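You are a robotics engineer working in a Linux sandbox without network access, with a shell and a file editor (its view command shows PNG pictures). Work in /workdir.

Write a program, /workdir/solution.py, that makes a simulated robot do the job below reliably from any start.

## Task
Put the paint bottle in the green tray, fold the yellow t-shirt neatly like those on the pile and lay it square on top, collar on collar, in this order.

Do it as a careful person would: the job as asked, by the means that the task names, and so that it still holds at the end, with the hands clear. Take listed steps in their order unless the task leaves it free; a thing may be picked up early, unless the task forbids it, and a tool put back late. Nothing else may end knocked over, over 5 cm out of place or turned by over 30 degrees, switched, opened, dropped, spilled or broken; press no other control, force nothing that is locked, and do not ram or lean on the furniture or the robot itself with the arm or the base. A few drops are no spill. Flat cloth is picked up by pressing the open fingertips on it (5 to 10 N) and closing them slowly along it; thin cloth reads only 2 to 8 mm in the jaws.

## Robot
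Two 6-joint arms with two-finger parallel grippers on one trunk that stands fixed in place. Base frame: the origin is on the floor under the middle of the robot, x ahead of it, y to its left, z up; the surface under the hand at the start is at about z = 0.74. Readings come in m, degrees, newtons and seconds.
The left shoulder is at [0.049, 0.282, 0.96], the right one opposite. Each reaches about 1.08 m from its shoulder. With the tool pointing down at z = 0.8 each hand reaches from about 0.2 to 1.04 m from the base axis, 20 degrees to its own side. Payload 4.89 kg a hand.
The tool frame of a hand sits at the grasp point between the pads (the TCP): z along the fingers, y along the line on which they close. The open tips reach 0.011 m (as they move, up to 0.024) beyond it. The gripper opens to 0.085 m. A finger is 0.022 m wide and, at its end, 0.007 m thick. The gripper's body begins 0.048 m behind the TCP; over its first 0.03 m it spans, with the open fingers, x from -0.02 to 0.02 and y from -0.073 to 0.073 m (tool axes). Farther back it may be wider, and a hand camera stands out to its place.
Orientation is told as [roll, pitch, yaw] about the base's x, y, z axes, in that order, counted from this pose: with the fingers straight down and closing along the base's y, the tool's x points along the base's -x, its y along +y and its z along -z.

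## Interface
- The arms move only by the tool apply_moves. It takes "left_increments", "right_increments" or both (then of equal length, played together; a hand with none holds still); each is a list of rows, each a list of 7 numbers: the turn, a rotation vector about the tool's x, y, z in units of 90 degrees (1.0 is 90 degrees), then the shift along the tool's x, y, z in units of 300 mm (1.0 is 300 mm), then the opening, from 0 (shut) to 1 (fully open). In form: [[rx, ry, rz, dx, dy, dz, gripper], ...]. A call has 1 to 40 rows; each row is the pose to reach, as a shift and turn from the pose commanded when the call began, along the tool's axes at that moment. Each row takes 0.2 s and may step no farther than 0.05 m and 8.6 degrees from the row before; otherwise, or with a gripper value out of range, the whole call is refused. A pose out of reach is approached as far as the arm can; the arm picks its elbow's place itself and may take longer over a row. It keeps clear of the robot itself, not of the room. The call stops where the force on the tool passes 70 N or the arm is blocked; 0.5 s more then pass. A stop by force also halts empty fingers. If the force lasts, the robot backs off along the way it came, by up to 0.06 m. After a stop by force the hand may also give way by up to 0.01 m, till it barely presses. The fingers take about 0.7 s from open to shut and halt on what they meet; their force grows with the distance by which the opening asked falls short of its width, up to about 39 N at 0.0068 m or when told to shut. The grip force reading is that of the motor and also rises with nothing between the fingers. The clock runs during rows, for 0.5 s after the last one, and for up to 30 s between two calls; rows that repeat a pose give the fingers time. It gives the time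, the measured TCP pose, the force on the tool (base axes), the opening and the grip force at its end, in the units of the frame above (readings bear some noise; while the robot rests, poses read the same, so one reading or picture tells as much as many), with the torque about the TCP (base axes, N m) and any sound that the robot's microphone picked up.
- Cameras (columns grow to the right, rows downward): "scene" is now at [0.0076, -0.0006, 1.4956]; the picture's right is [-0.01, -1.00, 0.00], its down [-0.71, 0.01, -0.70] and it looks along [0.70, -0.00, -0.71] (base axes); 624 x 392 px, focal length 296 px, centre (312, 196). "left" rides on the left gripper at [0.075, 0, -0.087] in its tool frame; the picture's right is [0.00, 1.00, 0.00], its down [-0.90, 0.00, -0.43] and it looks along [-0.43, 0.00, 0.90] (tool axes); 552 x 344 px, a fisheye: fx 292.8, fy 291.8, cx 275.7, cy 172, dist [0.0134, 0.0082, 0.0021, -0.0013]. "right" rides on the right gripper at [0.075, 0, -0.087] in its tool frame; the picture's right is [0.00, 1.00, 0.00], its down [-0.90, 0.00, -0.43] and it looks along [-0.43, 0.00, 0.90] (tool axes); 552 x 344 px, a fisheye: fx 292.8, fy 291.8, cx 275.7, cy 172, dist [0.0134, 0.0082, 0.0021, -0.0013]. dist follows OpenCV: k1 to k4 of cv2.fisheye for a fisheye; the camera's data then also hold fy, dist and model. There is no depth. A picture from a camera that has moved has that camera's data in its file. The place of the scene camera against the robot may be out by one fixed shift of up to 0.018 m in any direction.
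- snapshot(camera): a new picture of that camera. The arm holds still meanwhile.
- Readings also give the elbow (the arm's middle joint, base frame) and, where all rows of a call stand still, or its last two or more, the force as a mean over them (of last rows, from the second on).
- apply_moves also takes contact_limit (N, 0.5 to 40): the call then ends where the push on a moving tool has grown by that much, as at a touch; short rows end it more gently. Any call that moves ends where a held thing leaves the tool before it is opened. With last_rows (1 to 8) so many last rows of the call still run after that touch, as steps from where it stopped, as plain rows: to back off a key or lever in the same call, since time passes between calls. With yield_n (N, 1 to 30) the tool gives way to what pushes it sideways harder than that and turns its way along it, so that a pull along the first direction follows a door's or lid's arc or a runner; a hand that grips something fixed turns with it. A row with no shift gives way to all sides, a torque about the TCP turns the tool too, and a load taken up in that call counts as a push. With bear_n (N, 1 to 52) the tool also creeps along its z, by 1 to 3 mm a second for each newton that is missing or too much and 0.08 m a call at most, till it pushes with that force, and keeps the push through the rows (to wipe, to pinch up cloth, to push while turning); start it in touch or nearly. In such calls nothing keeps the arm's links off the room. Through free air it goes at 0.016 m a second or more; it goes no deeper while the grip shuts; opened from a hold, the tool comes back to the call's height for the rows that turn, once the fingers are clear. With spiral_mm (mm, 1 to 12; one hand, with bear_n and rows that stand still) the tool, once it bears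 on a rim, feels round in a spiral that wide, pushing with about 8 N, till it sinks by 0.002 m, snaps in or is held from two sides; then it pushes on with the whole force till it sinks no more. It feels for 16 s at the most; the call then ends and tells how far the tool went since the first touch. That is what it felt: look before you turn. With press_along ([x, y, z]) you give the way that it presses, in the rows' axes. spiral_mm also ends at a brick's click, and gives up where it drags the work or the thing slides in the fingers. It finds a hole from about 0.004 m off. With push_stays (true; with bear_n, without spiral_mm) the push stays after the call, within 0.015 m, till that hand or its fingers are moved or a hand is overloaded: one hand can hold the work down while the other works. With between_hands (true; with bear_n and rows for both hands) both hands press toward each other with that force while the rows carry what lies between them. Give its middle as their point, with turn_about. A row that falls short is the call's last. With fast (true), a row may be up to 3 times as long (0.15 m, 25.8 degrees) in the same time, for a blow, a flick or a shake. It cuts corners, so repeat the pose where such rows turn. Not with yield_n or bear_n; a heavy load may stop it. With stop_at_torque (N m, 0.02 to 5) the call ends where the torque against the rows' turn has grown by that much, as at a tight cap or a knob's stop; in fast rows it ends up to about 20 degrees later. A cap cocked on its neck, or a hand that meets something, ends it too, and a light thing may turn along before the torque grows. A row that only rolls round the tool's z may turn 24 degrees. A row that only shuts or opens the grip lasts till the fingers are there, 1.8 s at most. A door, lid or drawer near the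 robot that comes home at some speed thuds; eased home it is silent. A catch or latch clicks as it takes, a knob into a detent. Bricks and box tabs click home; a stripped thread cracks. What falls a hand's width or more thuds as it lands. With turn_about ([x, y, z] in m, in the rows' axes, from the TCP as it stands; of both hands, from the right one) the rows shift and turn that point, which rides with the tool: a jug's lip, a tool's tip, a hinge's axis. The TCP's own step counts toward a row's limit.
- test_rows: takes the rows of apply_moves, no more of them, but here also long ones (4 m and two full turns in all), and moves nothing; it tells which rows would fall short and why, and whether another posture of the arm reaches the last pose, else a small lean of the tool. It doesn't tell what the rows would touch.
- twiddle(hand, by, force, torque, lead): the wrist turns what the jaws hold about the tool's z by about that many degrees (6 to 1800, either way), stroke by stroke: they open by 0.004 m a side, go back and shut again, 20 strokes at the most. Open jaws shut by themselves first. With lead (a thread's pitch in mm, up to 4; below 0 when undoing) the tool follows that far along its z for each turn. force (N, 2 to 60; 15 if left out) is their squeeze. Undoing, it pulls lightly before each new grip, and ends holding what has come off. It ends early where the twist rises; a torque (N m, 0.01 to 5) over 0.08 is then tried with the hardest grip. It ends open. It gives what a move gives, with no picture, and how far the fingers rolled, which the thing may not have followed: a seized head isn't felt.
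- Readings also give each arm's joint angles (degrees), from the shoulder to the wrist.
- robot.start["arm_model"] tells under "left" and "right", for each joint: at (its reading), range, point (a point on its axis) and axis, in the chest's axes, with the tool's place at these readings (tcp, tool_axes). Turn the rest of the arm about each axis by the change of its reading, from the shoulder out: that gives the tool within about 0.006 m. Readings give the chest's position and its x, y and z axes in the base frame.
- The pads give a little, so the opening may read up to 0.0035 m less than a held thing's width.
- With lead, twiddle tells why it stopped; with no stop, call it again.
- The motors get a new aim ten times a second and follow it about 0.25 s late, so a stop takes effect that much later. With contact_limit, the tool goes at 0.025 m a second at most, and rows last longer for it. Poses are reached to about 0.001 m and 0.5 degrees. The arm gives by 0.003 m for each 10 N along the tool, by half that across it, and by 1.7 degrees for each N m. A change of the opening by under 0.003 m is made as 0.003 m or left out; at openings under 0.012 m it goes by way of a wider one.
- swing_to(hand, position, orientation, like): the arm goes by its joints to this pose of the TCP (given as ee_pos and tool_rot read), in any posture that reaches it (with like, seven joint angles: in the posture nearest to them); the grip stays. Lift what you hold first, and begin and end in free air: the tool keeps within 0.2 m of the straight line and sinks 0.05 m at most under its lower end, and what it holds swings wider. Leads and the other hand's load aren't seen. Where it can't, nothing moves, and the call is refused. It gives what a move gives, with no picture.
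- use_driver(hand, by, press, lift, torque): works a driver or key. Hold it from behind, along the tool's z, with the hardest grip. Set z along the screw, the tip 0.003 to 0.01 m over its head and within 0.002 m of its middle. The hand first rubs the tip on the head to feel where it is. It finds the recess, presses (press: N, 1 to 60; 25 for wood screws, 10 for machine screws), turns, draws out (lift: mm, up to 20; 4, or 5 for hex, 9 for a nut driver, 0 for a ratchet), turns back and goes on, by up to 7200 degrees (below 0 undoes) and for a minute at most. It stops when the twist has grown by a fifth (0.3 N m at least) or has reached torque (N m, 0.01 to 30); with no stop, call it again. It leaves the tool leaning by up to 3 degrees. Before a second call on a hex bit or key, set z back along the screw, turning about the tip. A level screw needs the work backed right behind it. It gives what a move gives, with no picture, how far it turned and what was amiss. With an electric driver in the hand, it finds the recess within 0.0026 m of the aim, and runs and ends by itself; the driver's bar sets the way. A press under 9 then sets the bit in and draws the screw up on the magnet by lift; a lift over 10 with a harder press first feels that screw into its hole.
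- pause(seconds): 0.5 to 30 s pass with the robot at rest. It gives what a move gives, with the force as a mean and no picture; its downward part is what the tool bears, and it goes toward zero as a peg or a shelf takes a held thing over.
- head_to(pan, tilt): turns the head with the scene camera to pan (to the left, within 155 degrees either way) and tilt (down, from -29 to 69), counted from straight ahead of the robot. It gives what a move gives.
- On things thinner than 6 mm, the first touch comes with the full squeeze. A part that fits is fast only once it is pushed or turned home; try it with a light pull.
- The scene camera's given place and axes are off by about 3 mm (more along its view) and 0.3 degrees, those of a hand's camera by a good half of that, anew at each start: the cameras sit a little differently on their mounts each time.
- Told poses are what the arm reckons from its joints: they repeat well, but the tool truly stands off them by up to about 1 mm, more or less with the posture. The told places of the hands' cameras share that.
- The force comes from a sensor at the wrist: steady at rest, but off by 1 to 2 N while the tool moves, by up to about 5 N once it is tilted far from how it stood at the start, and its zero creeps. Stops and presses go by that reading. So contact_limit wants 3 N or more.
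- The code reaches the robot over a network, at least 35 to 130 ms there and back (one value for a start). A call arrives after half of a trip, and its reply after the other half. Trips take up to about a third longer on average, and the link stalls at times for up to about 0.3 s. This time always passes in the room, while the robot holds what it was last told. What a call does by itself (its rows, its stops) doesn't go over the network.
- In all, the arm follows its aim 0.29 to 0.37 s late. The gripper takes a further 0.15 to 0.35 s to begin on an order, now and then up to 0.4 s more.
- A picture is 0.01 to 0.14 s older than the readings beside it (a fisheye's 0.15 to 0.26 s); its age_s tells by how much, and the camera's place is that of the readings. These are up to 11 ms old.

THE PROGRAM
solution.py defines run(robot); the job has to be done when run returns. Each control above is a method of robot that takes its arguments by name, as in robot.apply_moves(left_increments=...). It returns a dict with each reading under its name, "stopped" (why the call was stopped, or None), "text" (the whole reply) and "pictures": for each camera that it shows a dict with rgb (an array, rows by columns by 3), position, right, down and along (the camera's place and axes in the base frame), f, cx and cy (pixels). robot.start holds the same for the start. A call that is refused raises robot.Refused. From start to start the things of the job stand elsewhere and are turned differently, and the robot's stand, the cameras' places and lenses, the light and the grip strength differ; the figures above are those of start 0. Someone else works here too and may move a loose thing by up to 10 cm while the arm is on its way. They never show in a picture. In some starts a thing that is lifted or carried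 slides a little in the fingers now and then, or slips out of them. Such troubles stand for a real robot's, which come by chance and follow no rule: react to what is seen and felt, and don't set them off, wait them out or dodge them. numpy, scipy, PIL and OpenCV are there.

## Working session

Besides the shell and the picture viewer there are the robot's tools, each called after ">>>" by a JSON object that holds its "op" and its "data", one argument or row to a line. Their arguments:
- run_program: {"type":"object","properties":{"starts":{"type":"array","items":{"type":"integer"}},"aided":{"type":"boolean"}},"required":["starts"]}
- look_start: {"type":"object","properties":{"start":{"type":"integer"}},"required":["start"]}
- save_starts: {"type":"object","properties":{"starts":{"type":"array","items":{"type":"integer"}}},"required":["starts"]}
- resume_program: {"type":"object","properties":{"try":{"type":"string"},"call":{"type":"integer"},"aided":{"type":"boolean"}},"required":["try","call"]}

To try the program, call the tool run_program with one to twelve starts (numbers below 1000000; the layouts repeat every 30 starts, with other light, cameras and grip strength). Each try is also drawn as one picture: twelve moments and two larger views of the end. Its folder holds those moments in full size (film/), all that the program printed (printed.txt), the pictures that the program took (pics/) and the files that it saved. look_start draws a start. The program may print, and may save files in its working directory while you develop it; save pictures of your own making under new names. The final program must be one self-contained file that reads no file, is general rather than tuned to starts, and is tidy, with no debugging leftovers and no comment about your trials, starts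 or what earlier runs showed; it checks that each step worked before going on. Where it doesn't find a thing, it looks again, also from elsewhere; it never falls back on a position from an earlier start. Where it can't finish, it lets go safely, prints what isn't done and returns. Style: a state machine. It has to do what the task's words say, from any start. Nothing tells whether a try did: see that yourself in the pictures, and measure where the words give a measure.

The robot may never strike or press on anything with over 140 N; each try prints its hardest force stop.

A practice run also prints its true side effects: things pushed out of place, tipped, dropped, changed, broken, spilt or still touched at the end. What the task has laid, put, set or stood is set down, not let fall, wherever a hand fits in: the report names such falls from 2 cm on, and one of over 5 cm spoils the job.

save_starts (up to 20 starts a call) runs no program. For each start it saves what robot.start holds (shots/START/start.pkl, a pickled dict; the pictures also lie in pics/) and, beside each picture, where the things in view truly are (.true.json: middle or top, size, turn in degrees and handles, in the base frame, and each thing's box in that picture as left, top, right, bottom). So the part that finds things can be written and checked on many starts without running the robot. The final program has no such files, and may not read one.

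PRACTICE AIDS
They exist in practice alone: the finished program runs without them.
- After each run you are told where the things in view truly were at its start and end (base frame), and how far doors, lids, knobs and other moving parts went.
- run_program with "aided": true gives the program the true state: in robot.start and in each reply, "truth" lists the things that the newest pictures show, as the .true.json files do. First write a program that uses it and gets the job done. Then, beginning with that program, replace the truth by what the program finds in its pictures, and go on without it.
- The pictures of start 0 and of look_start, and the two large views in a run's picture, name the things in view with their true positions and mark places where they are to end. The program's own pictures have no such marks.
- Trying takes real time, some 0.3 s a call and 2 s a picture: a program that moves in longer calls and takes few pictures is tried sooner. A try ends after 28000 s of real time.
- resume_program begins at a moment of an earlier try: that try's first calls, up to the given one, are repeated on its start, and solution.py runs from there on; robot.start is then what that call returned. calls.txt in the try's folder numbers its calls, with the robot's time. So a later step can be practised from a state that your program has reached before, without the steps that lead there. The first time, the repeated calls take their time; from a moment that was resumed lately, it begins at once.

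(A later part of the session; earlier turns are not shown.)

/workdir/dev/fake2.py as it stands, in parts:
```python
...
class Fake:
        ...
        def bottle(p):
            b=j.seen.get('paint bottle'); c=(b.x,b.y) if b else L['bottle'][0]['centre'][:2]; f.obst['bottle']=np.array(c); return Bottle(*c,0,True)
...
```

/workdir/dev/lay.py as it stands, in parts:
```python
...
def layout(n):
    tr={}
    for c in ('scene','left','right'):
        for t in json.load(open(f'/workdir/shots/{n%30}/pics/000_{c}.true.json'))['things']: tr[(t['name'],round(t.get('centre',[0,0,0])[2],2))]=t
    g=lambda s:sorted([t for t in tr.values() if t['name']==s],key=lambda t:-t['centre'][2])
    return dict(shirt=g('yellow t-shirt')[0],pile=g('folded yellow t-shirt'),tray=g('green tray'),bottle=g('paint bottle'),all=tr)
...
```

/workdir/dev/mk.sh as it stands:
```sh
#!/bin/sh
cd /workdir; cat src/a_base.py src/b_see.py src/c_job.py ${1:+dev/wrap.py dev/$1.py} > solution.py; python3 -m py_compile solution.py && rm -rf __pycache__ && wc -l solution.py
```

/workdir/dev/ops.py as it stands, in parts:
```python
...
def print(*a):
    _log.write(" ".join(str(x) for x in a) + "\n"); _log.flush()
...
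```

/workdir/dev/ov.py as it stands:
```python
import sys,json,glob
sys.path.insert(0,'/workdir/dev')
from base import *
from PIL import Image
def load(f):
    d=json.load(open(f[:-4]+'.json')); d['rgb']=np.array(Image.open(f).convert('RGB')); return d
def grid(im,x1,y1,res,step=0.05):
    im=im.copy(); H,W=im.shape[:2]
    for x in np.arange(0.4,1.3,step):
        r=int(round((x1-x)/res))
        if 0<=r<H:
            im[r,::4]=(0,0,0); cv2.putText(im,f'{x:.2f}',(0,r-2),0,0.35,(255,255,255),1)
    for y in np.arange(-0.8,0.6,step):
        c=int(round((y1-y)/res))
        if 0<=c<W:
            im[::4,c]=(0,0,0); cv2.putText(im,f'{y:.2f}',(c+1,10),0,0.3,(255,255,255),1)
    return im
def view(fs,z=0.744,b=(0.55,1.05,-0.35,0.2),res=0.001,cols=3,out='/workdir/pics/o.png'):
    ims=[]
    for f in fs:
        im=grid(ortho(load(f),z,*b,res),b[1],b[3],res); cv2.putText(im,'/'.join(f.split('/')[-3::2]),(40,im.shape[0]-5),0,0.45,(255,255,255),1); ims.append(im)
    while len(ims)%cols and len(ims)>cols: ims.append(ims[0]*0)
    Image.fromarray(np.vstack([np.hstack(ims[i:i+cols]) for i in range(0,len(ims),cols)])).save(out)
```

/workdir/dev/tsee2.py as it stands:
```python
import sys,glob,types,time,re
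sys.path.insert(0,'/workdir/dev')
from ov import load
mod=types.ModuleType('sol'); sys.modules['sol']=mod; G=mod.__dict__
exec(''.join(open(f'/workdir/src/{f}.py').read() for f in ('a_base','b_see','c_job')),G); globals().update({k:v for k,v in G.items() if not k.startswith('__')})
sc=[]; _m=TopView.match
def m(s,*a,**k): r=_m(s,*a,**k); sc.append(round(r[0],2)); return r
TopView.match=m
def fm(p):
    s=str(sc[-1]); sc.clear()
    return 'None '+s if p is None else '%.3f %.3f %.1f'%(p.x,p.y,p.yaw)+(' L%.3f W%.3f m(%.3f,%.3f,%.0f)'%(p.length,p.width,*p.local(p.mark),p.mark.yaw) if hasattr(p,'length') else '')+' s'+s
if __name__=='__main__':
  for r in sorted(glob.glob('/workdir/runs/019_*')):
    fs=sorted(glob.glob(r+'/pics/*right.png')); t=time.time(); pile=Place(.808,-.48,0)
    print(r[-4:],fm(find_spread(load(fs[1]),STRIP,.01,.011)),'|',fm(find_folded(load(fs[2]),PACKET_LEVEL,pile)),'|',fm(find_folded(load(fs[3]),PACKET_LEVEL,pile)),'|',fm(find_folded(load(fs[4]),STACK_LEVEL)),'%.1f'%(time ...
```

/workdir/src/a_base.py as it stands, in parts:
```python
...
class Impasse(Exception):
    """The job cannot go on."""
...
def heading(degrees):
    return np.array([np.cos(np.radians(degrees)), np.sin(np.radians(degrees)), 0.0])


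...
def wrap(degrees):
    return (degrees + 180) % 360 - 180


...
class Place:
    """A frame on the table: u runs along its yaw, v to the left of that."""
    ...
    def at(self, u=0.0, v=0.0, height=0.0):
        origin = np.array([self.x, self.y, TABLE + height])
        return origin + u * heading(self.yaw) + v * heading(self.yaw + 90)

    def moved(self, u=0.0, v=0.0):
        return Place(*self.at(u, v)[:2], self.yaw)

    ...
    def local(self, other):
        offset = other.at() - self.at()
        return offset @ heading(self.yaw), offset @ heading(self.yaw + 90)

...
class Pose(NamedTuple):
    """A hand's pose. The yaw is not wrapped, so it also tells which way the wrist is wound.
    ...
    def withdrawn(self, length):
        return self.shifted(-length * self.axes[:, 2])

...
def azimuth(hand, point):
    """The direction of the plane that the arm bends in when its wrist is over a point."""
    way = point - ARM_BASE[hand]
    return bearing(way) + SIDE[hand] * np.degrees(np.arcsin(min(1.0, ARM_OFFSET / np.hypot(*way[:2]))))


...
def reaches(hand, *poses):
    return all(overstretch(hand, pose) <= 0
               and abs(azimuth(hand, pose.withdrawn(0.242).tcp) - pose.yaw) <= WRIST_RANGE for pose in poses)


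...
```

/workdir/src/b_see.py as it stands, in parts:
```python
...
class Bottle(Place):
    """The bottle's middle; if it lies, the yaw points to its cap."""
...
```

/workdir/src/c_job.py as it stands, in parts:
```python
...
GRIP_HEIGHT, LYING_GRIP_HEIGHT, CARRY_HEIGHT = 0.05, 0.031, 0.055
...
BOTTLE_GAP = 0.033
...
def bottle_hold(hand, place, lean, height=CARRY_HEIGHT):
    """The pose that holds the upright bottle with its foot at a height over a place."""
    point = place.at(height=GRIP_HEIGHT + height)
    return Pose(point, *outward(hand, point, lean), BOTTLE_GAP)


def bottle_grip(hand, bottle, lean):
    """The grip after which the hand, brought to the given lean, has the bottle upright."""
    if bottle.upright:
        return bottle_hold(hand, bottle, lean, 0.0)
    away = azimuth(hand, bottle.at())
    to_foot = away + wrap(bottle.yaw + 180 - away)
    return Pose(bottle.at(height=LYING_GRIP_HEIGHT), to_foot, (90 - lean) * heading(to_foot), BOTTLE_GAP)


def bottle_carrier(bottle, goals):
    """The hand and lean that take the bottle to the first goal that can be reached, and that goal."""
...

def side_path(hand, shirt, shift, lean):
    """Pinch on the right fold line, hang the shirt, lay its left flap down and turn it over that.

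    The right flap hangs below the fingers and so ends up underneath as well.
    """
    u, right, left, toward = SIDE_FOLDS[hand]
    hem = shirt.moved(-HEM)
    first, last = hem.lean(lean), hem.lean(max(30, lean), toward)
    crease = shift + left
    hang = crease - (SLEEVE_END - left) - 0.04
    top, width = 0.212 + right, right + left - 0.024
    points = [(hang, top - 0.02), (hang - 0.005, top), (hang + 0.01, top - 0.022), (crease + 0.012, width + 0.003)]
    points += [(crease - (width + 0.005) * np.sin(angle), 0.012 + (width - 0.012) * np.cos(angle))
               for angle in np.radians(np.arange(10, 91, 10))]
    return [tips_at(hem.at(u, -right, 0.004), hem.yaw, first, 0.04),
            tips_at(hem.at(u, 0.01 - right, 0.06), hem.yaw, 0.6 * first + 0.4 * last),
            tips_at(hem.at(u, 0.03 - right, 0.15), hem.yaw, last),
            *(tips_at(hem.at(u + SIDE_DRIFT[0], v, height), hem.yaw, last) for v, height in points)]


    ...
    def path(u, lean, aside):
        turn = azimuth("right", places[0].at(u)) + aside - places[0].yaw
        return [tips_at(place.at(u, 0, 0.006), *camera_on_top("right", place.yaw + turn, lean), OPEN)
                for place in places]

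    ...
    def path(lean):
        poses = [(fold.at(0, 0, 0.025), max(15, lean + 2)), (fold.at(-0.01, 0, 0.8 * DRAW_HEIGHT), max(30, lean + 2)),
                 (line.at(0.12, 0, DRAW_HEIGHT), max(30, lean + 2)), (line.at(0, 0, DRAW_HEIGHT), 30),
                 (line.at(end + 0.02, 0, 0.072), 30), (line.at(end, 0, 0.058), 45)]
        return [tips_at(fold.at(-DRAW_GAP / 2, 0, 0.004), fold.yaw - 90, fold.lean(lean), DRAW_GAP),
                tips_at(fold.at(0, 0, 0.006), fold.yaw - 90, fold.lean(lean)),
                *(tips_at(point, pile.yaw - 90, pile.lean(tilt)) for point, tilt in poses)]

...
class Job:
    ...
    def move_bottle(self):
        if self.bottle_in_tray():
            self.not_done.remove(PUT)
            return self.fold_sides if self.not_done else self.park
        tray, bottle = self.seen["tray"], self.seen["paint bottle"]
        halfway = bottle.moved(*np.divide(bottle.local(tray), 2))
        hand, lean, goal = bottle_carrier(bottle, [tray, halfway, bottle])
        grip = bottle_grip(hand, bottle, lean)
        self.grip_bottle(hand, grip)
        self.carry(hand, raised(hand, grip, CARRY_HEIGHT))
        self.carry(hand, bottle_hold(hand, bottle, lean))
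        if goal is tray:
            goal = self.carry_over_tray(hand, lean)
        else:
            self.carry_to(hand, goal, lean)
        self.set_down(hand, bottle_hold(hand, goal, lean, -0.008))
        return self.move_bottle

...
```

>>> {"op": "run_program", "data": {
  "starts": [3180,3181,3182,3183,3184,3185,3186,3187,3188,3189,3190,3191],
  "aided": true
}}

```text
start 3180: the program ran to its end; ended at 361 s after 170 calls; force stops 0; side effects: none; picture: runs/036_start3180/film.png
truly, at the start (base frame, m): paint bottle middle [0.759, -0.299, 0.79], turned -88.0 degrees; green tray inside top [0.759, 0.193, 0.744], turned -81.0 degrees; yellow t-shirt middle [0.799, -0.075, 0.742], its own corners (two of the hem, then the upper outer ends) [[0.616, 0.06, 0.742], [0.616, -0.21, 0.745], [0.886, -0.285, 0.743], [0.887, 0.134, 0.743]], the middle of its top edge [0.96, -0.075, 0.742], 100% lying open; folded yellow t-shirt middle [0.785, -0.473, 0.77], turned -68.0 degrees; folded yellow t-shirt middle [0.78, -0.466, 0.75], turned -71.0 degrees; green tray middle [0.759, 0.193, 0.75], turned -81.0 degrees
truly, at the end (base frame, m): paint bottle middle [0.761, 0.194, 0.794], turned -52.0 degrees; green tray inside top [0.759, 0.193, 0.744], turned -81.0 degrees; yellow t-shirt middle [0.771, -0.477, 0.792], its own corners (two of the hem, then the upper outer ends) [[0.837, -0.424, 0.789], [0.849, -0.488, 0.79], [0.791, -0.427, 0.795], [0.816, -0.514, 0.795]], the middle of its top edge [0.854, -0.443, 0.785], 27% lying open; folded yellow t-shirt middle [0.775, -0.474, 0.77], turned -71.0 degrees; folded yellow t-shirt middle [0.777, -0.466, 0.75], turned -72.0 degrees; paint pot strip middle [0.76, 0.65, 0.748], turned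 -12.0 degrees
Trying again: staged slip
Done.

start 3181: the program ran to its end; ended at 292 s after 113 calls; force stops 0; side effects: none; picture: runs/036_start3181/film.png
truly, at the start (base frame, m): paint bottle middle [0.717, -0.269, 0.79], turned -60.0 degrees; green tray inside top [0.71, 0.182, 0.744], turned -100.0 degrees; yellow t-shirt middle [0.799, -0.075, 0.742], its own corners (two of the hem, then the upper outer ends) [[0.616, 0.06, 0.742], [0.617, -0.209, 0.745], [0.886, -0.284, 0.743], [0.886, 0.134, 0.743]], the middle of its top edge [0.96, -0.075, 0.742], 100% lying open; folded yellow t-shirt middle [0.722, -0.497, 0.77], turned -94.0 degrees; folded yellow t-shirt middle [0.719, -0.498, 0.75], turned -97.0 degrees; green tray middle [0.71, 0.182, 0.75], turned -100.0 degrees
truly, at the end (base frame, m): paint bottle middle [0.712, 0.185, 0.794], turned -27.0 degrees; green tray inside top [0.71, 0.182, 0.744], turned -100.0 degrees; yellow t-shirt middle [0.818, -0.498, 0.778], its own corners (two of the hem, then the upper outer ends) [[0.848, -0.486, 0.742], [0.821, -0.536, 0.741], [0.853, -0.452, 0.766], [0.846, -0.538, 0.757]], the middle of its top edge [0.899, -0.488, 0.742], 24% lying open; folded yellow t-shirt middle [0.722, -0.497, 0.77], turned -94.0 degrees; folded yellow t-shirt middle [0.719, -0.498, 0.75], turned -97.0 degrees; paint pot strip middle [0.76, 0.65, 0.748], turned -12.0 degrees; green tray middle [0.71, 0.182, 0.75], turned -100.0 degrees
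Trying again: staged slip
Giving up: the t-shirt does not lie square on the pile
Not done: lay the t-shirt square on the pile

start 3182: the program ran to its end; ended at 315 s after 121 calls; force stops 0; side effects: none; picture: runs/036_start3182/film.png
truly, at the start (base frame, m): paint bottle middle [0.867, -0.292, 0.79], turned -91.0 degrees; green tray inside top [0.799, 0.205, 0.744], turned -95.0 degrees; yellow t-shirt middle [0.849, -0.075, 0.742], its own corners (two of the hem, then the upper outer ends) [[0.666, 0.06, 0.742], [0.667, -0.209, 0.745], [0.936, -0.284, 0.743], [0.936, 0.134, 0.743]], the middle of its top edge [1.01, -0.075, 0.742], 100% lying open; folded yellow t-shirt middle [0.78, -0.481, 0.77], turned -88.0 degrees; folded yellow t-shirt middle [0.776, -0.478, 0.75], turned -90.0 degrees; green tray middle [0.799, 0.205, 0.75], turned -95.0 degrees
truly, at the end (base frame, m): paint bottle middle [0.799, 0.207, 0.794], turned -59.0 degrees; green tray inside top [0.799, 0.205, 0.744], turned -95.0 degrees; yellow t-shirt middle [0.828, -0.47, 0.788], its own corners (two of the hem, then the upper outer ends) [[0.888, -0.427, 0.749], [0.89, -0.508, 0.749], [0.857, -0.422, 0.797], [0.865, -0.478, 0.785]], the middle of its top edge [0.896, -0.449, 0.75], 25% lying open; folded yellow t-shirt middle [0.78, -0.481, 0.77], turned -88.0 degrees; folded yellow t-shirt middle [0.776, -0.478, 0.75], turned -90.0 degrees; paint pot strip middle [0.81, 0.65, 0.748], turned -12.0 degrees
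Trying again: staged slip
Giving up: the t-shirt lies only partly on the pile
Not done: lay the t-shirt square on the pile

start 3183: the program ran to its end; ended at 366 s after 140 calls; force stops 0; side effects: none; picture: runs/036_start3183/film.png
truly, at the start (base frame, m): paint bottle middle [0.737, -0.242, 0.79], turned -66.0 degrees; green tray inside top [0.759, 0.196, 0.744], turned -87.0 degrees; yellow t-shirt middle [0.849, -0.025, 0.742], its own corners (two of the hem, then the upper outer ends) [[0.667, 0.109, 0.742], [0.666, -0.16, 0.745], [0.936, -0.235, 0.743], [0.937, 0.184, 0.743]], the middle of its top edge [1.01, -0.025, 0.742], 100% lying open; green tray middle [0.759, 0.196, 0.75], turned -87.0 degrees; folded yellow t-shirt middle [0.824, -0.451, 0.77], turned -93.0 degrees; folded yellow t-shirt middle [0.82, -0.451, 0.75], turned -96.0 degrees
truly, at the end (base frame, m): paint bottle middle [0.759, 0.201, 0.794], turned -36.0 degrees; green tray inside top [0.759, 0.196, 0.744], turned -87.0 degrees; yellow t-shirt middle [0.822, -0.451, 0.792], its own corners (two of the hem, then the upper outer ends) [[0.911, -0.418, 0.788], [0.892, -0.512, 0.79], [0.86, -0.404, 0.794], [0.856, -0.494, 0.789]], the middle of its top edge [0.907, -0.451, 0.787], 27% lying open; folded yellow t-shirt middle [0.817, -0.454, 0.77], turned -95.0 degrees; folded yellow t-shirt middle [0.814, -0.456, 0.75], turned -98.0 degrees; paint pot strip middle [0.81, 0.7, 0.748], turned -12.0 degrees; green tray middle [0.759, 0.196, 0.75], turned -87.0 degrees
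Trying again: staged slip
Done.

start 3184: the program ran to its end; ended at 124 s after 55 calls; force stops 0; side effects: none; picture: runs/036_start3184/film.png
truly, at the start (base frame, m): paint bottle middle [0.827, -0.309, 0.79], turned -105.0 degrees; green tray inside top [0.765, 0.2, 0.744], turned -85.0 degrees; yellow t-shirt middle [0.849, -0.075, 0.742], its own corners (two of the hem, then the upper outer ends) [[0.666, 0.059, 0.742], [0.666, -0.21, 0.745], [0.936, -0.285, 0.743], [0.937, 0.134, 0.743]], the middle of its top edge [1.01, -0.075, 0.742], 100% lying open; folded yellow t-shirt middle [0.808, -0.48, 0.77], turned -92.0 degrees; green tray middle [0.765, 0.2, 0.75], turned -85.0 degrees; folded yellow t-shirt middle [0.804, -0.48, 0.75], turned -95.0 degrees
truly, at the end (base frame, m): paint bottle middle [0.765, 0.203, 0.794], turned -81.0 degrees; green tray inside top [0.765, 0.2, 0.744], turned -85.0 degrees; yellow t-shirt middle [0.849, -0.075, 0.742], its own corners (two of the hem, then the upper outer ends) [[0.666, 0.059, 0.742], [0.666, -0.21, 0.745], [0.936, -0.285, 0.743], [0.937, 0.134, 0.743]], the middle of its top edge [1.01, -0.075, 0.742], 100% lying open; paint pot strip middle [0.81, 0.65, 0.748], turned -12.0 degrees; green tray middle [0.765, 0.2, 0.75], turned -85.0 degrees
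Trying again: staged topple
Done.

start 3185: the program ran to its end; ended at 118 s after 51 calls; force stops 0; side effects: none; picture: runs/036_start3185/film.png
truly, at the start (base frame, m): paint bottle middle [0.809, -0.27, 0.79], turned -75.0 degrees; green tray inside top [0.81, 0.201, 0.744], turned -117.0 degrees; yellow t-shirt middle [0.899, -0.075, 0.742], its own corners (two of the hem, then the upper outer ends) [[0.716, 0.059, 0.742], [0.716, -0.21, 0.745], [0.986, -0.285, 0.743], [0.987, 0.134, 0.743]], the middle of its top edge [1.06, -0.075, 0.742], 100% lying open; green tray middle [0.81, 0.201, 0.75], turned -117.0 degrees; folded yellow t-shirt middle [0.822, -0.492, 0.77], turned -89.0 degrees; folded yellow t-shirt middle [0.818, -0.489, 0.75], turned -91.0 degrees
truly, at the end (base frame, m): paint bottle middle [0.809, 0.203, 0.794], turned -45.0 degrees; green tray inside top [0.81, 0.201, 0.744], turned -117.0 degrees; yellow t-shirt middle [0.898, -0.075, 0.742], its own corners (two of the hem, then the upper outer ends) [[0.716, 0.059, 0.742], [0.716, -0.21, 0.745], [0.986, -0.285, 0.743], [0.987, 0.134, 0.743]], the middle of its top edge [1.06, -0.075, 0.742], 100% lying open; paint pot strip middle [0.86, 0.65, 0.748], turned -12.0 degrees
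Trying again: staged topple
Done.

start 3186: the program ran to its end; ended at 137 s after 56 calls; force stops 0; side effects: none; picture: runs/036_start3186/film.png
truly, at the start (base frame, m): paint bottle middle [0.686, -0.191, 0.79], turned -74.0 degrees; green tray inside top [0.751, 0.177, 0.744], turned -91.0 degrees; yellow t-shirt middle [0.849, -0.025, 0.742], its own corners (two of the hem, then the upper outer ends) [[0.667, 0.109, 0.742], [0.666, -0.16, 0.745], [0.936, -0.235, 0.743], [0.937, 0.184, 0.743]], the middle of its top edge [1.01, -0.025, 0.742], 100% lying open; folded yellow t-shirt middle [0.815, -0.416, 0.77], turned -100.0 degrees; green tray middle [0.751, 0.177, 0.75], turned -91.0 degrees; folded yellow t-shirt middle [0.812, -0.42, 0.75], turned -102.0 degrees
truly, at the end (base frame, m): paint bottle middle [0.758, 0.172, 0.794], turned -133.0 degrees; green tray inside top [0.751, 0.177, 0.744], turned -91.0 degrees; yellow t-shirt middle [0.848, -0.026, 0.742], its own corners (two of the hem, then the upper outer ends) [[0.666, 0.108, 0.742], [0.666, -0.16, 0.744], [0.936, -0.235, 0.743], [0.936, 0.184, 0.743]], the middle of its top edge [1.009, -0.025, 0.742], 100% lying open; paint pot strip middle [0.81, 0.7, 0.748], turned -12.0 degrees; green tray middle [0.751, 0.177, 0.75], turned -91.0 degrees
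Trying again: staged topple
Done.

start 3187: the program ran to its end; ended at 137 s after 61 calls; force stops 0; side effects: none; picture: runs/036_start3187/film.png
truly, at the start (base frame, m): paint bottle middle [0.629, -0.188, 0.79], turned -81.0 degrees; green tray inside top [0.684, 0.273, 0.744], turned -89.0 degrees; yellow t-shirt middle [0.799, 0.025, 0.742], its own corners (two of the hem, then the upper outer ends) [[0.617, 0.16, 0.742], [0.616, -0.11, 0.745], [0.886, -0.185, 0.743], [0.887, 0.234, 0.743]], the middle of its top edge [0.96, 0.025, 0.742], 100% lying open; green tray middle [0.684, 0.273, 0.75], turned -89.0 degrees; folded yellow t-shirt middle [0.725, -0.348, 0.77], turned -84.0 degrees; folded yellow t-shirt middle [0.723, -0.343, 0.75], turned -87.0 degrees
truly, at the end (base frame, m): paint bottle middle [0.683, 0.275, 0.794], turned -46.0 degrees; green tray inside top [0.684, 0.273, 0.744], turned -89.0 degrees; yellow t-shirt middle [0.799, 0.025, 0.742], its own corners (two of the hem, then the upper outer ends) [[0.62, 0.16, 0.742], [0.616, -0.11, 0.745], [0.886, -0.185, 0.743], [0.887, 0.234, 0.743]], the middle of its top edge [0.96, 0.025, 0.742], 100% lying open; green tray middle [0.684, 0.273, 0.75], turned -89.0 degrees; paint pot strip middle [0.76, 0.75, 0.748], turned -12.0 degrees
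Trying again: staged topple
Done.

start 3188: the program ran to its end; ended at 133 s after 51 calls; force stops 0; side effects: none; picture: runs/036_start3188/film.png
truly, at the start (base frame, m): paint bottle middle [0.714, -0.198, 0.79], turned -109.0 degrees; green tray inside top [0.753, 0.281, 0.744], turned -95.0 degrees; yellow t-shirt middle [0.849, 0.025, 0.742], its own corners (two of the hem, then the upper outer ends) [[0.667, 0.159, 0.742], [0.666, -0.11, 0.745], [0.936, -0.185, 0.743], [0.937, 0.234, 0.743]], the middle of its top edge [1.01, 0.025, 0.742], 100% lying open; green tray middle [0.753, 0.281, 0.75], turned -95.0 degrees; folded yellow t-shirt middle [0.833, -0.37, 0.77], turned -70.0 degrees; folded yellow t-shirt middle [0.829, -0.362, 0.75], turned -73.0 degrees
truly, at the end (base frame, m): paint bottle middle [0.76, 0.292, 0.794], turned 135.0 degrees; green tray inside top [0.753, 0.281, 0.744], turned -95.0 degrees; yellow t-shirt middle [0.849, 0.025, 0.742], its own corners (two of the hem, then the upper outer ends) [[0.667, 0.159, 0.742], [0.666, -0.11, 0.745], [0.936, -0.185, 0.743], [0.937, 0.234, 0.743]], the middle of its top edge [1.01, 0.025, 0.742], 100% lying open; green tray middle [0.753, 0.281, 0.75], turned -95.0 degrees; paint pot strip middle [0.81, 0.75, 0.748], turned -12.0 degrees
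Trying again: staged topple
Done.

start 3189: the program ran to its end; ended at 136 s after 54 calls; force stops 0; side effects: none; picture: runs/036_start3189/film.png
truly, at the start (base frame, m): paint bottle middle [0.742, -0.162, 0.79], turned -79.0 degrees; green tray inside top [0.726, 0.25, 0.744], turned -88.0 degrees; yellow t-shirt middle [0.849, 0.025, 0.742], its own corners (two of the hem, then the upper outer ends) [[0.667, 0.159, 0.742], [0.666, -0.11, 0.745], [0.936, -0.185, 0.743], [0.937, 0.234, 0.743]], the middle of its top edge [1.01, 0.025, 0.742], 100% lying open; green tray middle [0.726, 0.25, 0.75], turned -88.0 degrees
truly, at the end (base frame, m): paint bottle middle [0.736, 0.258, 0.794], turned 122.0 degrees; green tray inside top [0.726, 0.25, 0.744], turned -88.0 degrees; yellow t-shirt middle [0.849, 0.025, 0.742], its own corners (two of the hem, then the upper outer ends) [[0.667, 0.159, 0.742], [0.667, -0.109, 0.744], [0.936, -0.185, 0.743], [0.937, 0.234, 0.743]], the middle of its top edge [1.01, 0.025, 0.742], 100% lying open; green tray middle [0.726, 0.25, 0.75], turned -88.0 degrees; paint pot strip middle [0.81, 0.75, 0.748], turned -12.0 degrees
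Trying again: staged topple
Done.

start 3190: the program ran to its end; ended at 75 s after 33 calls; force stops 0; side effects: paint bottle was let fall 5 cm into its place; picture: runs/036_start3190/film.png
truly, at the start (base frame, m): paint bottle middle [0.688, -0.32, 0.79], turned -109.0 degrees; green tray inside top [0.739, 0.147, 0.744], turned -95.0 degrees; yellow t-shirt middle [0.848, -0.125, 0.742], its own corners (two of the hem, then the upper outer ends) [[0.666, 0.009, 0.742], [0.666, -0.26, 0.745], [0.936, -0.335, 0.743], [0.936, 0.084, 0.743]], the middle of its top edge [1.009, -0.125, 0.742], 100% lying open; green tray middle [0.739, 0.147, 0.75], turned -95.0 degrees; folded yellow t-shirt middle [0.857, -0.515, 0.77], turned -113.0 degrees; folded yellow t-shirt middle [0.854, -0.515, 0.75], turned -116.0 degrees
truly, at the end (base frame, m): paint bottle middle [0.702, -0.284, 0.759], turned -93.0 degrees; green tray inside top [0.739, 0.147, 0.744], turned -95.0 degrees; yellow t-shirt middle [0.848, -0.125, 0.742], its own corners (two of the hem, then the upper outer ends) [[0.666, 0.009, 0.742], [0.666, -0.26, 0.745], [0.936, -0.335, 0.743], [0.937, 0.084, 0.743]], the middle of its top edge [1.009, -0.125, 0.742], 100% lying open; folded yellow t-shirt middle [0.857, -0.515, 0.77], turned -113.0 degrees; folded yellow t-shirt middle [0.854, -0.515, 0.75], turned -116.0 degrees; paint pot strip middle [0.81, 0.6, 0.748], turned -12.0 degrees
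Trying again: staged topple
Giving up: the paint bottle is out of reach
Not done: put the paint bottle in the tray; fold the t-shirt; lay the t-shirt square on the pile

start 3191: the program ran to its end; ended at 145 s after 59 calls; force stops 0; side effects: none; picture: runs/036_start3191/film.png
truly, at the start (base frame, m): paint bottle middle [0.7, -0.205, 0.79], turned -59.0 degrees; green tray inside top [0.706, 0.276, 0.744], turned -70.0 degrees; yellow t-shirt middle [0.799, 0.025, 0.742], its own corners (two of the hem, then the upper outer ends) [[0.617, 0.16, 0.742], [0.616, -0.11, 0.745], [0.886, -0.185, 0.743], [0.887, 0.234, 0.743]], the middle of its top edge [0.96, 0.025, 0.742], 100% lying open; folded yellow t-shirt middle [0.737, -0.387, 0.77], turned -92.0 degrees; folded yellow t-shirt middle [0.733, -0.387, 0.75], turned -94.0 degrees; green tray middle [0.706, 0.276, 0.75], turned -70.0 degrees
truly, at the end (base frame, m): paint bottle middle [0.712, 0.274, 0.794], turned -106.0 degrees; green tray inside top [0.706, 0.276, 0.744], turned -70.0 degrees; yellow t-shirt middle [0.799, 0.025, 0.742], its own corners (two of the hem, then the upper outer ends) [[0.617, 0.16, 0.742], [0.616, -0.109, 0.745], [0.886, -0.185, 0.743], [0.887, 0.234, 0.743]], the middle of its top edge [0.96, 0.025, 0.742], 100% lying open; green tray middle [0.706, 0.276, 0.75], turned -70.0 degrees; paint pot strip middle [0.76, 0.75, 0.748], turned -12.0 degrees
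Trying again: staged topple
Done.
```

```bash
cd /workdir && sh dev/mk.sh; grep SEE runs/036_start3190/log.txt | cut -c1-150; cat > dev/cov.py <<'E'
import sys; sys.path.insert(0,'/workdir/dev')
from tsee2 import *
from lay import layout
import re
rng=np.random.default_rng(0); res={}
for n in range(30):
    L=layout(n)
    if not L['bottle']: continue
    b=np.array(L['bottle'][0]['centre'][:2]); t=np.array(L['tray'][0]['centre'][:2]); T=Place(*t,0)
    for sh in (0,.25,.5,.75):
        for yaw in range(-180,180,15):
            p=Place(*(b+sh*(t-b)),yaw).moved(.055); B=Bottle(p.x,p.y,yaw,False)
            try: bottle_carrier(B,[T,B.moved(*np.divide(B.local(T),2)),B]); ok=1
            except Impasse: ok=0
            res.setdefault(yaw,[]).append(ok)
print({k:round(np.mean(v),2).item() for k,v in res.items()}, np.mean(list(res.values())))
B=Bottle(.702,-.284,0,False)
try: print(bottle_carrier(B,[Place(.739,.147,0)]))
except Impasse as e: print(e)
E
python3 dev/cov.py
```

```text
969 solution.py
SEE 18.6 (26 s) 1 tray x=0.7393 y=0.1468 yaw=175.5669 TRUE [{'centre': [0.739, 0.147, 0.75], 'yaw': -95.0, 'tilt': 0, 'size': [0.11, 0.15, 0.02]}] 
SEE 27.8 (37 s) 2 paint bottle x=0.6877 y=-0.3207 yaw=0.0 upright=1.0 TRUE [{'centre': [0.688, -0.32, 0.79], 'yaw': -109.0, 'tilt': 0, 'size': [0.038,
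SEE 59.2 (82 s) 3 tray x=0.7382 y=0.1472 yaw=175.5031 TRUE [{'centre': [0.739, 0.147, 0.75], 'yaw': -95.0, 'tilt': 0, 'size': [0.11, 0.15, 0.02]}] 
SEE 71.6 (98 s) 4 paint bottle x=0.7046 y=-0.2844 yaw=0.0 upright=0.0 TRUE [{'centre': [0.702, -0.284, 0.759], 'yaw': -93.0, 'tilt': 90, 'size': [0.03
{-180: 1.0, -165: 1.0, -150: 1.0, -135: 1.0, -120: 1.0, -105: 1.0, -90: 1.0, -75: 1.0, -60: 0.98, -45: 0.93, -30: 0.85, -15: 0.62, 0: 0.36, 15: 0.42, 30: 0.83, 45: 0.88, 60: 0.96, 75: 0.98, 90: 1.0, 105: 1.0, 120: 1.0, 135: 1.0, 150: 1.0, 165: 1.0} 0.9086805555555556
the paint bottle is out of reach
```

```bash
cd /workdir && python3 - <<'E'
s=open('src/c_job.py').read()
old=s[s.index("def bottle_grip("):s.index("def side_path(")]
new='''def bottle_grip(hand, bottle, lean, skew=0):
    """The grip after which the hand, brought to the given lean, has the bottle upright.

    Fingers that are askew to a lying bottle turn it into line as they close.
    """
    if bottle.upright:
        return bottle_hold(hand, bottle, lean, 0.0)
    away = azimuth(hand, bottle.at())
    to_foot = away + wrap(bottle.yaw + 180 + skew - away)
    return Pose(bottle.at(height=LYING_GRIP_HEIGHT), to_foot, (90 - lean) * heading(to_foot), BOTTLE_GAP)


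def bottle_carrier(bottle, goals):
    """The hand, lean and grip that take the bottle to the first goal that can be reached, and that goal."""
    leans = (45, 55) if bottle.upright else (55, 65, 75)
    for goal, skew, lean, hand in product(goals, (0, 20, -20), leans, ("right", "left")):
        grip = bottle_grip(hand, bottle, lean, skew)
        if reaches(hand, grip, grip.withdrawn(0.07), bottle_hold(hand, bottle, lean), bottle_hold(hand, goal, lean)):
            return hand, lean, grip, goal
    raise Impasse("the paint bottle is out of reach")


'''
s2=s.replace(old,new).replace('''        hand, lean, goal = bottle_carrier(bottle, [tray, halfway, bottle])
        grip = bottle_grip(hand, bottle, lean)
''','''        hand, lean, grip, goal = bottle_carrier(bottle, [tray, halfway, bottle])
''').replace("def bottle_grip(hand, bottle, lean, skew=0):","def bottle_grip(hand, bottle, lean, skew):")
open('/tmp/c_job_before_skew.py','w').write(s); open('src/c_job.py','w').write(s2)
E
python3 dev/cov.py
```

```text
{-180: 1.0, -165: 1.0, -150: 1.0, -135: 1.0, -120: 1.0, -105: 1.0, -90: 1.0, -75: 1.0, -60: 1.0, -45: 0.97, -30: 0.92, -15: 0.82, 0: 0.8, 15: 0.83, 30: 0.88, 45: 0.94, 60: 0.98, 75: 1.0, 90: 1.0, 105: 1.0, 120: 1.0, 135: 1.0, 150: 1.0, 165: 1.0} 0.9642361111111111
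('right', 55, Pose(tcp=array([ 0.702, -0.284,  0.771]), yaw=np.float64(-160.0), lean=array([-32.88924173, -11.97070502,   0.        ]), gap=0.033), Place(x=0.739, y=0.147, yaw=0))
```

```bash
cd /workdir; sh dev/mk.sh; grep -n "let_go" runs/036_start3190/log.txt | cut -c1-40; awk '$2>40 && $2<62' runs/036_start3190/calls.txt; python3 dev/fake2.py 0 5 10 22 | tail -5
```

```text
972 solution.py
11:  mv 49.5 let_go None | l [0.5508, 0.
12:  mv 50.5 let_go None | l [0.5507, 0.
15:  mv 73.5 let_go None | l [0.551, 0.4
16:  mv 74.5 let_go None | l [0.5509, 0.
15 40.1 s apply_moves
16 41.0 s apply_moves
17 42.8 s apply_moves
18 44.6 s apply_moves
19 45.7 s apply_moves
20 47.9 s apply_moves
21 49.5 s apply_moves
22 50.5 s apply_moves
23 58.0 s apply_moves
24 59.2 s pause
25 59.3 s snapshot
0 t=352 calls=97 B r45 | shift -0.000 lean 8 | (0.225, 0.225) | slide() 26 | draw 8 | Done.
5 t=342 calls=97 B r45 | shift -0.040 lean 24 | (0.195, 0.21) | slide() 32 | slide() 34 | draw 22 | Done.
10 t=338 calls=97 B r45 | shift -0.000 lean 8 | (0.195, 0.225) | slide() 38 | TAPE 0.009 | draw 12 | Done.
22 t=347 calls=96 B r45 | shift -0.000 lean 8 | (0.225, 0.225) | slide() 26 | draw 8 | Done.
```

>>> {"op": "resume_program", "data": {
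  "try": "036_start3190",
  "call": 22,
  "aided": false
}}

```text
start 3190: the program ran to its end; ended at 360 s after 114 calls; force stops 0; side effects: none; picture: runs/037_start3190/film.png
truly, at the start (base frame, m): paint bottle middle [0.688, -0.32, 0.79], turned -109.0 degrees; green tray inside top [0.739, 0.147, 0.744], turned -95.0 degrees; yellow t-shirt middle [0.848, -0.125, 0.742], its own corners (two of the hem, then the upper outer ends) [[0.666, 0.009, 0.742], [0.666, -0.26, 0.745], [0.936, -0.335, 0.743], [0.936, 0.084, 0.743]], the middle of its top edge [1.009, -0.125, 0.742], 100% lying open; green tray middle [0.739, 0.147, 0.75], turned -95.0 degrees; folded yellow t-shirt middle [0.857, -0.515, 0.77], turned -113.0 degrees; folded yellow t-shirt middle [0.854, -0.515, 0.75], turned -116.0 degrees
truly, at the end (base frame, m): paint bottle middle [0.751, 0.158, 0.794], turned -28.0 degrees; green tray inside top [0.739, 0.147, 0.744], turned -95.0 degrees; yellow t-shirt middle [0.847, -0.514, 0.792], its own corners (two of the hem, then the upper outer ends) [[0.944, -0.517, 0.79], [0.898, -0.573, 0.791], [0.897, -0.494, 0.794], [0.87, -0.558, 0.791]], the middle of its top edge [0.927, -0.551, 0.783], 28% lying open; paint pot strip middle [0.81, 0.6, 0.748], turned -12.0 degrees; folded yellow t-shirt middle [0.857, -0.515, 0.77], turned -113.0 degrees; folded yellow t-shirt middle [0.854, -0.515, 0.75], turned -115.0 degrees
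Done.
```

```bash
cd /workdir && sh dev/mk.sh && cp solution.py dev/final_038.py
```

```text
972 solution.py
```

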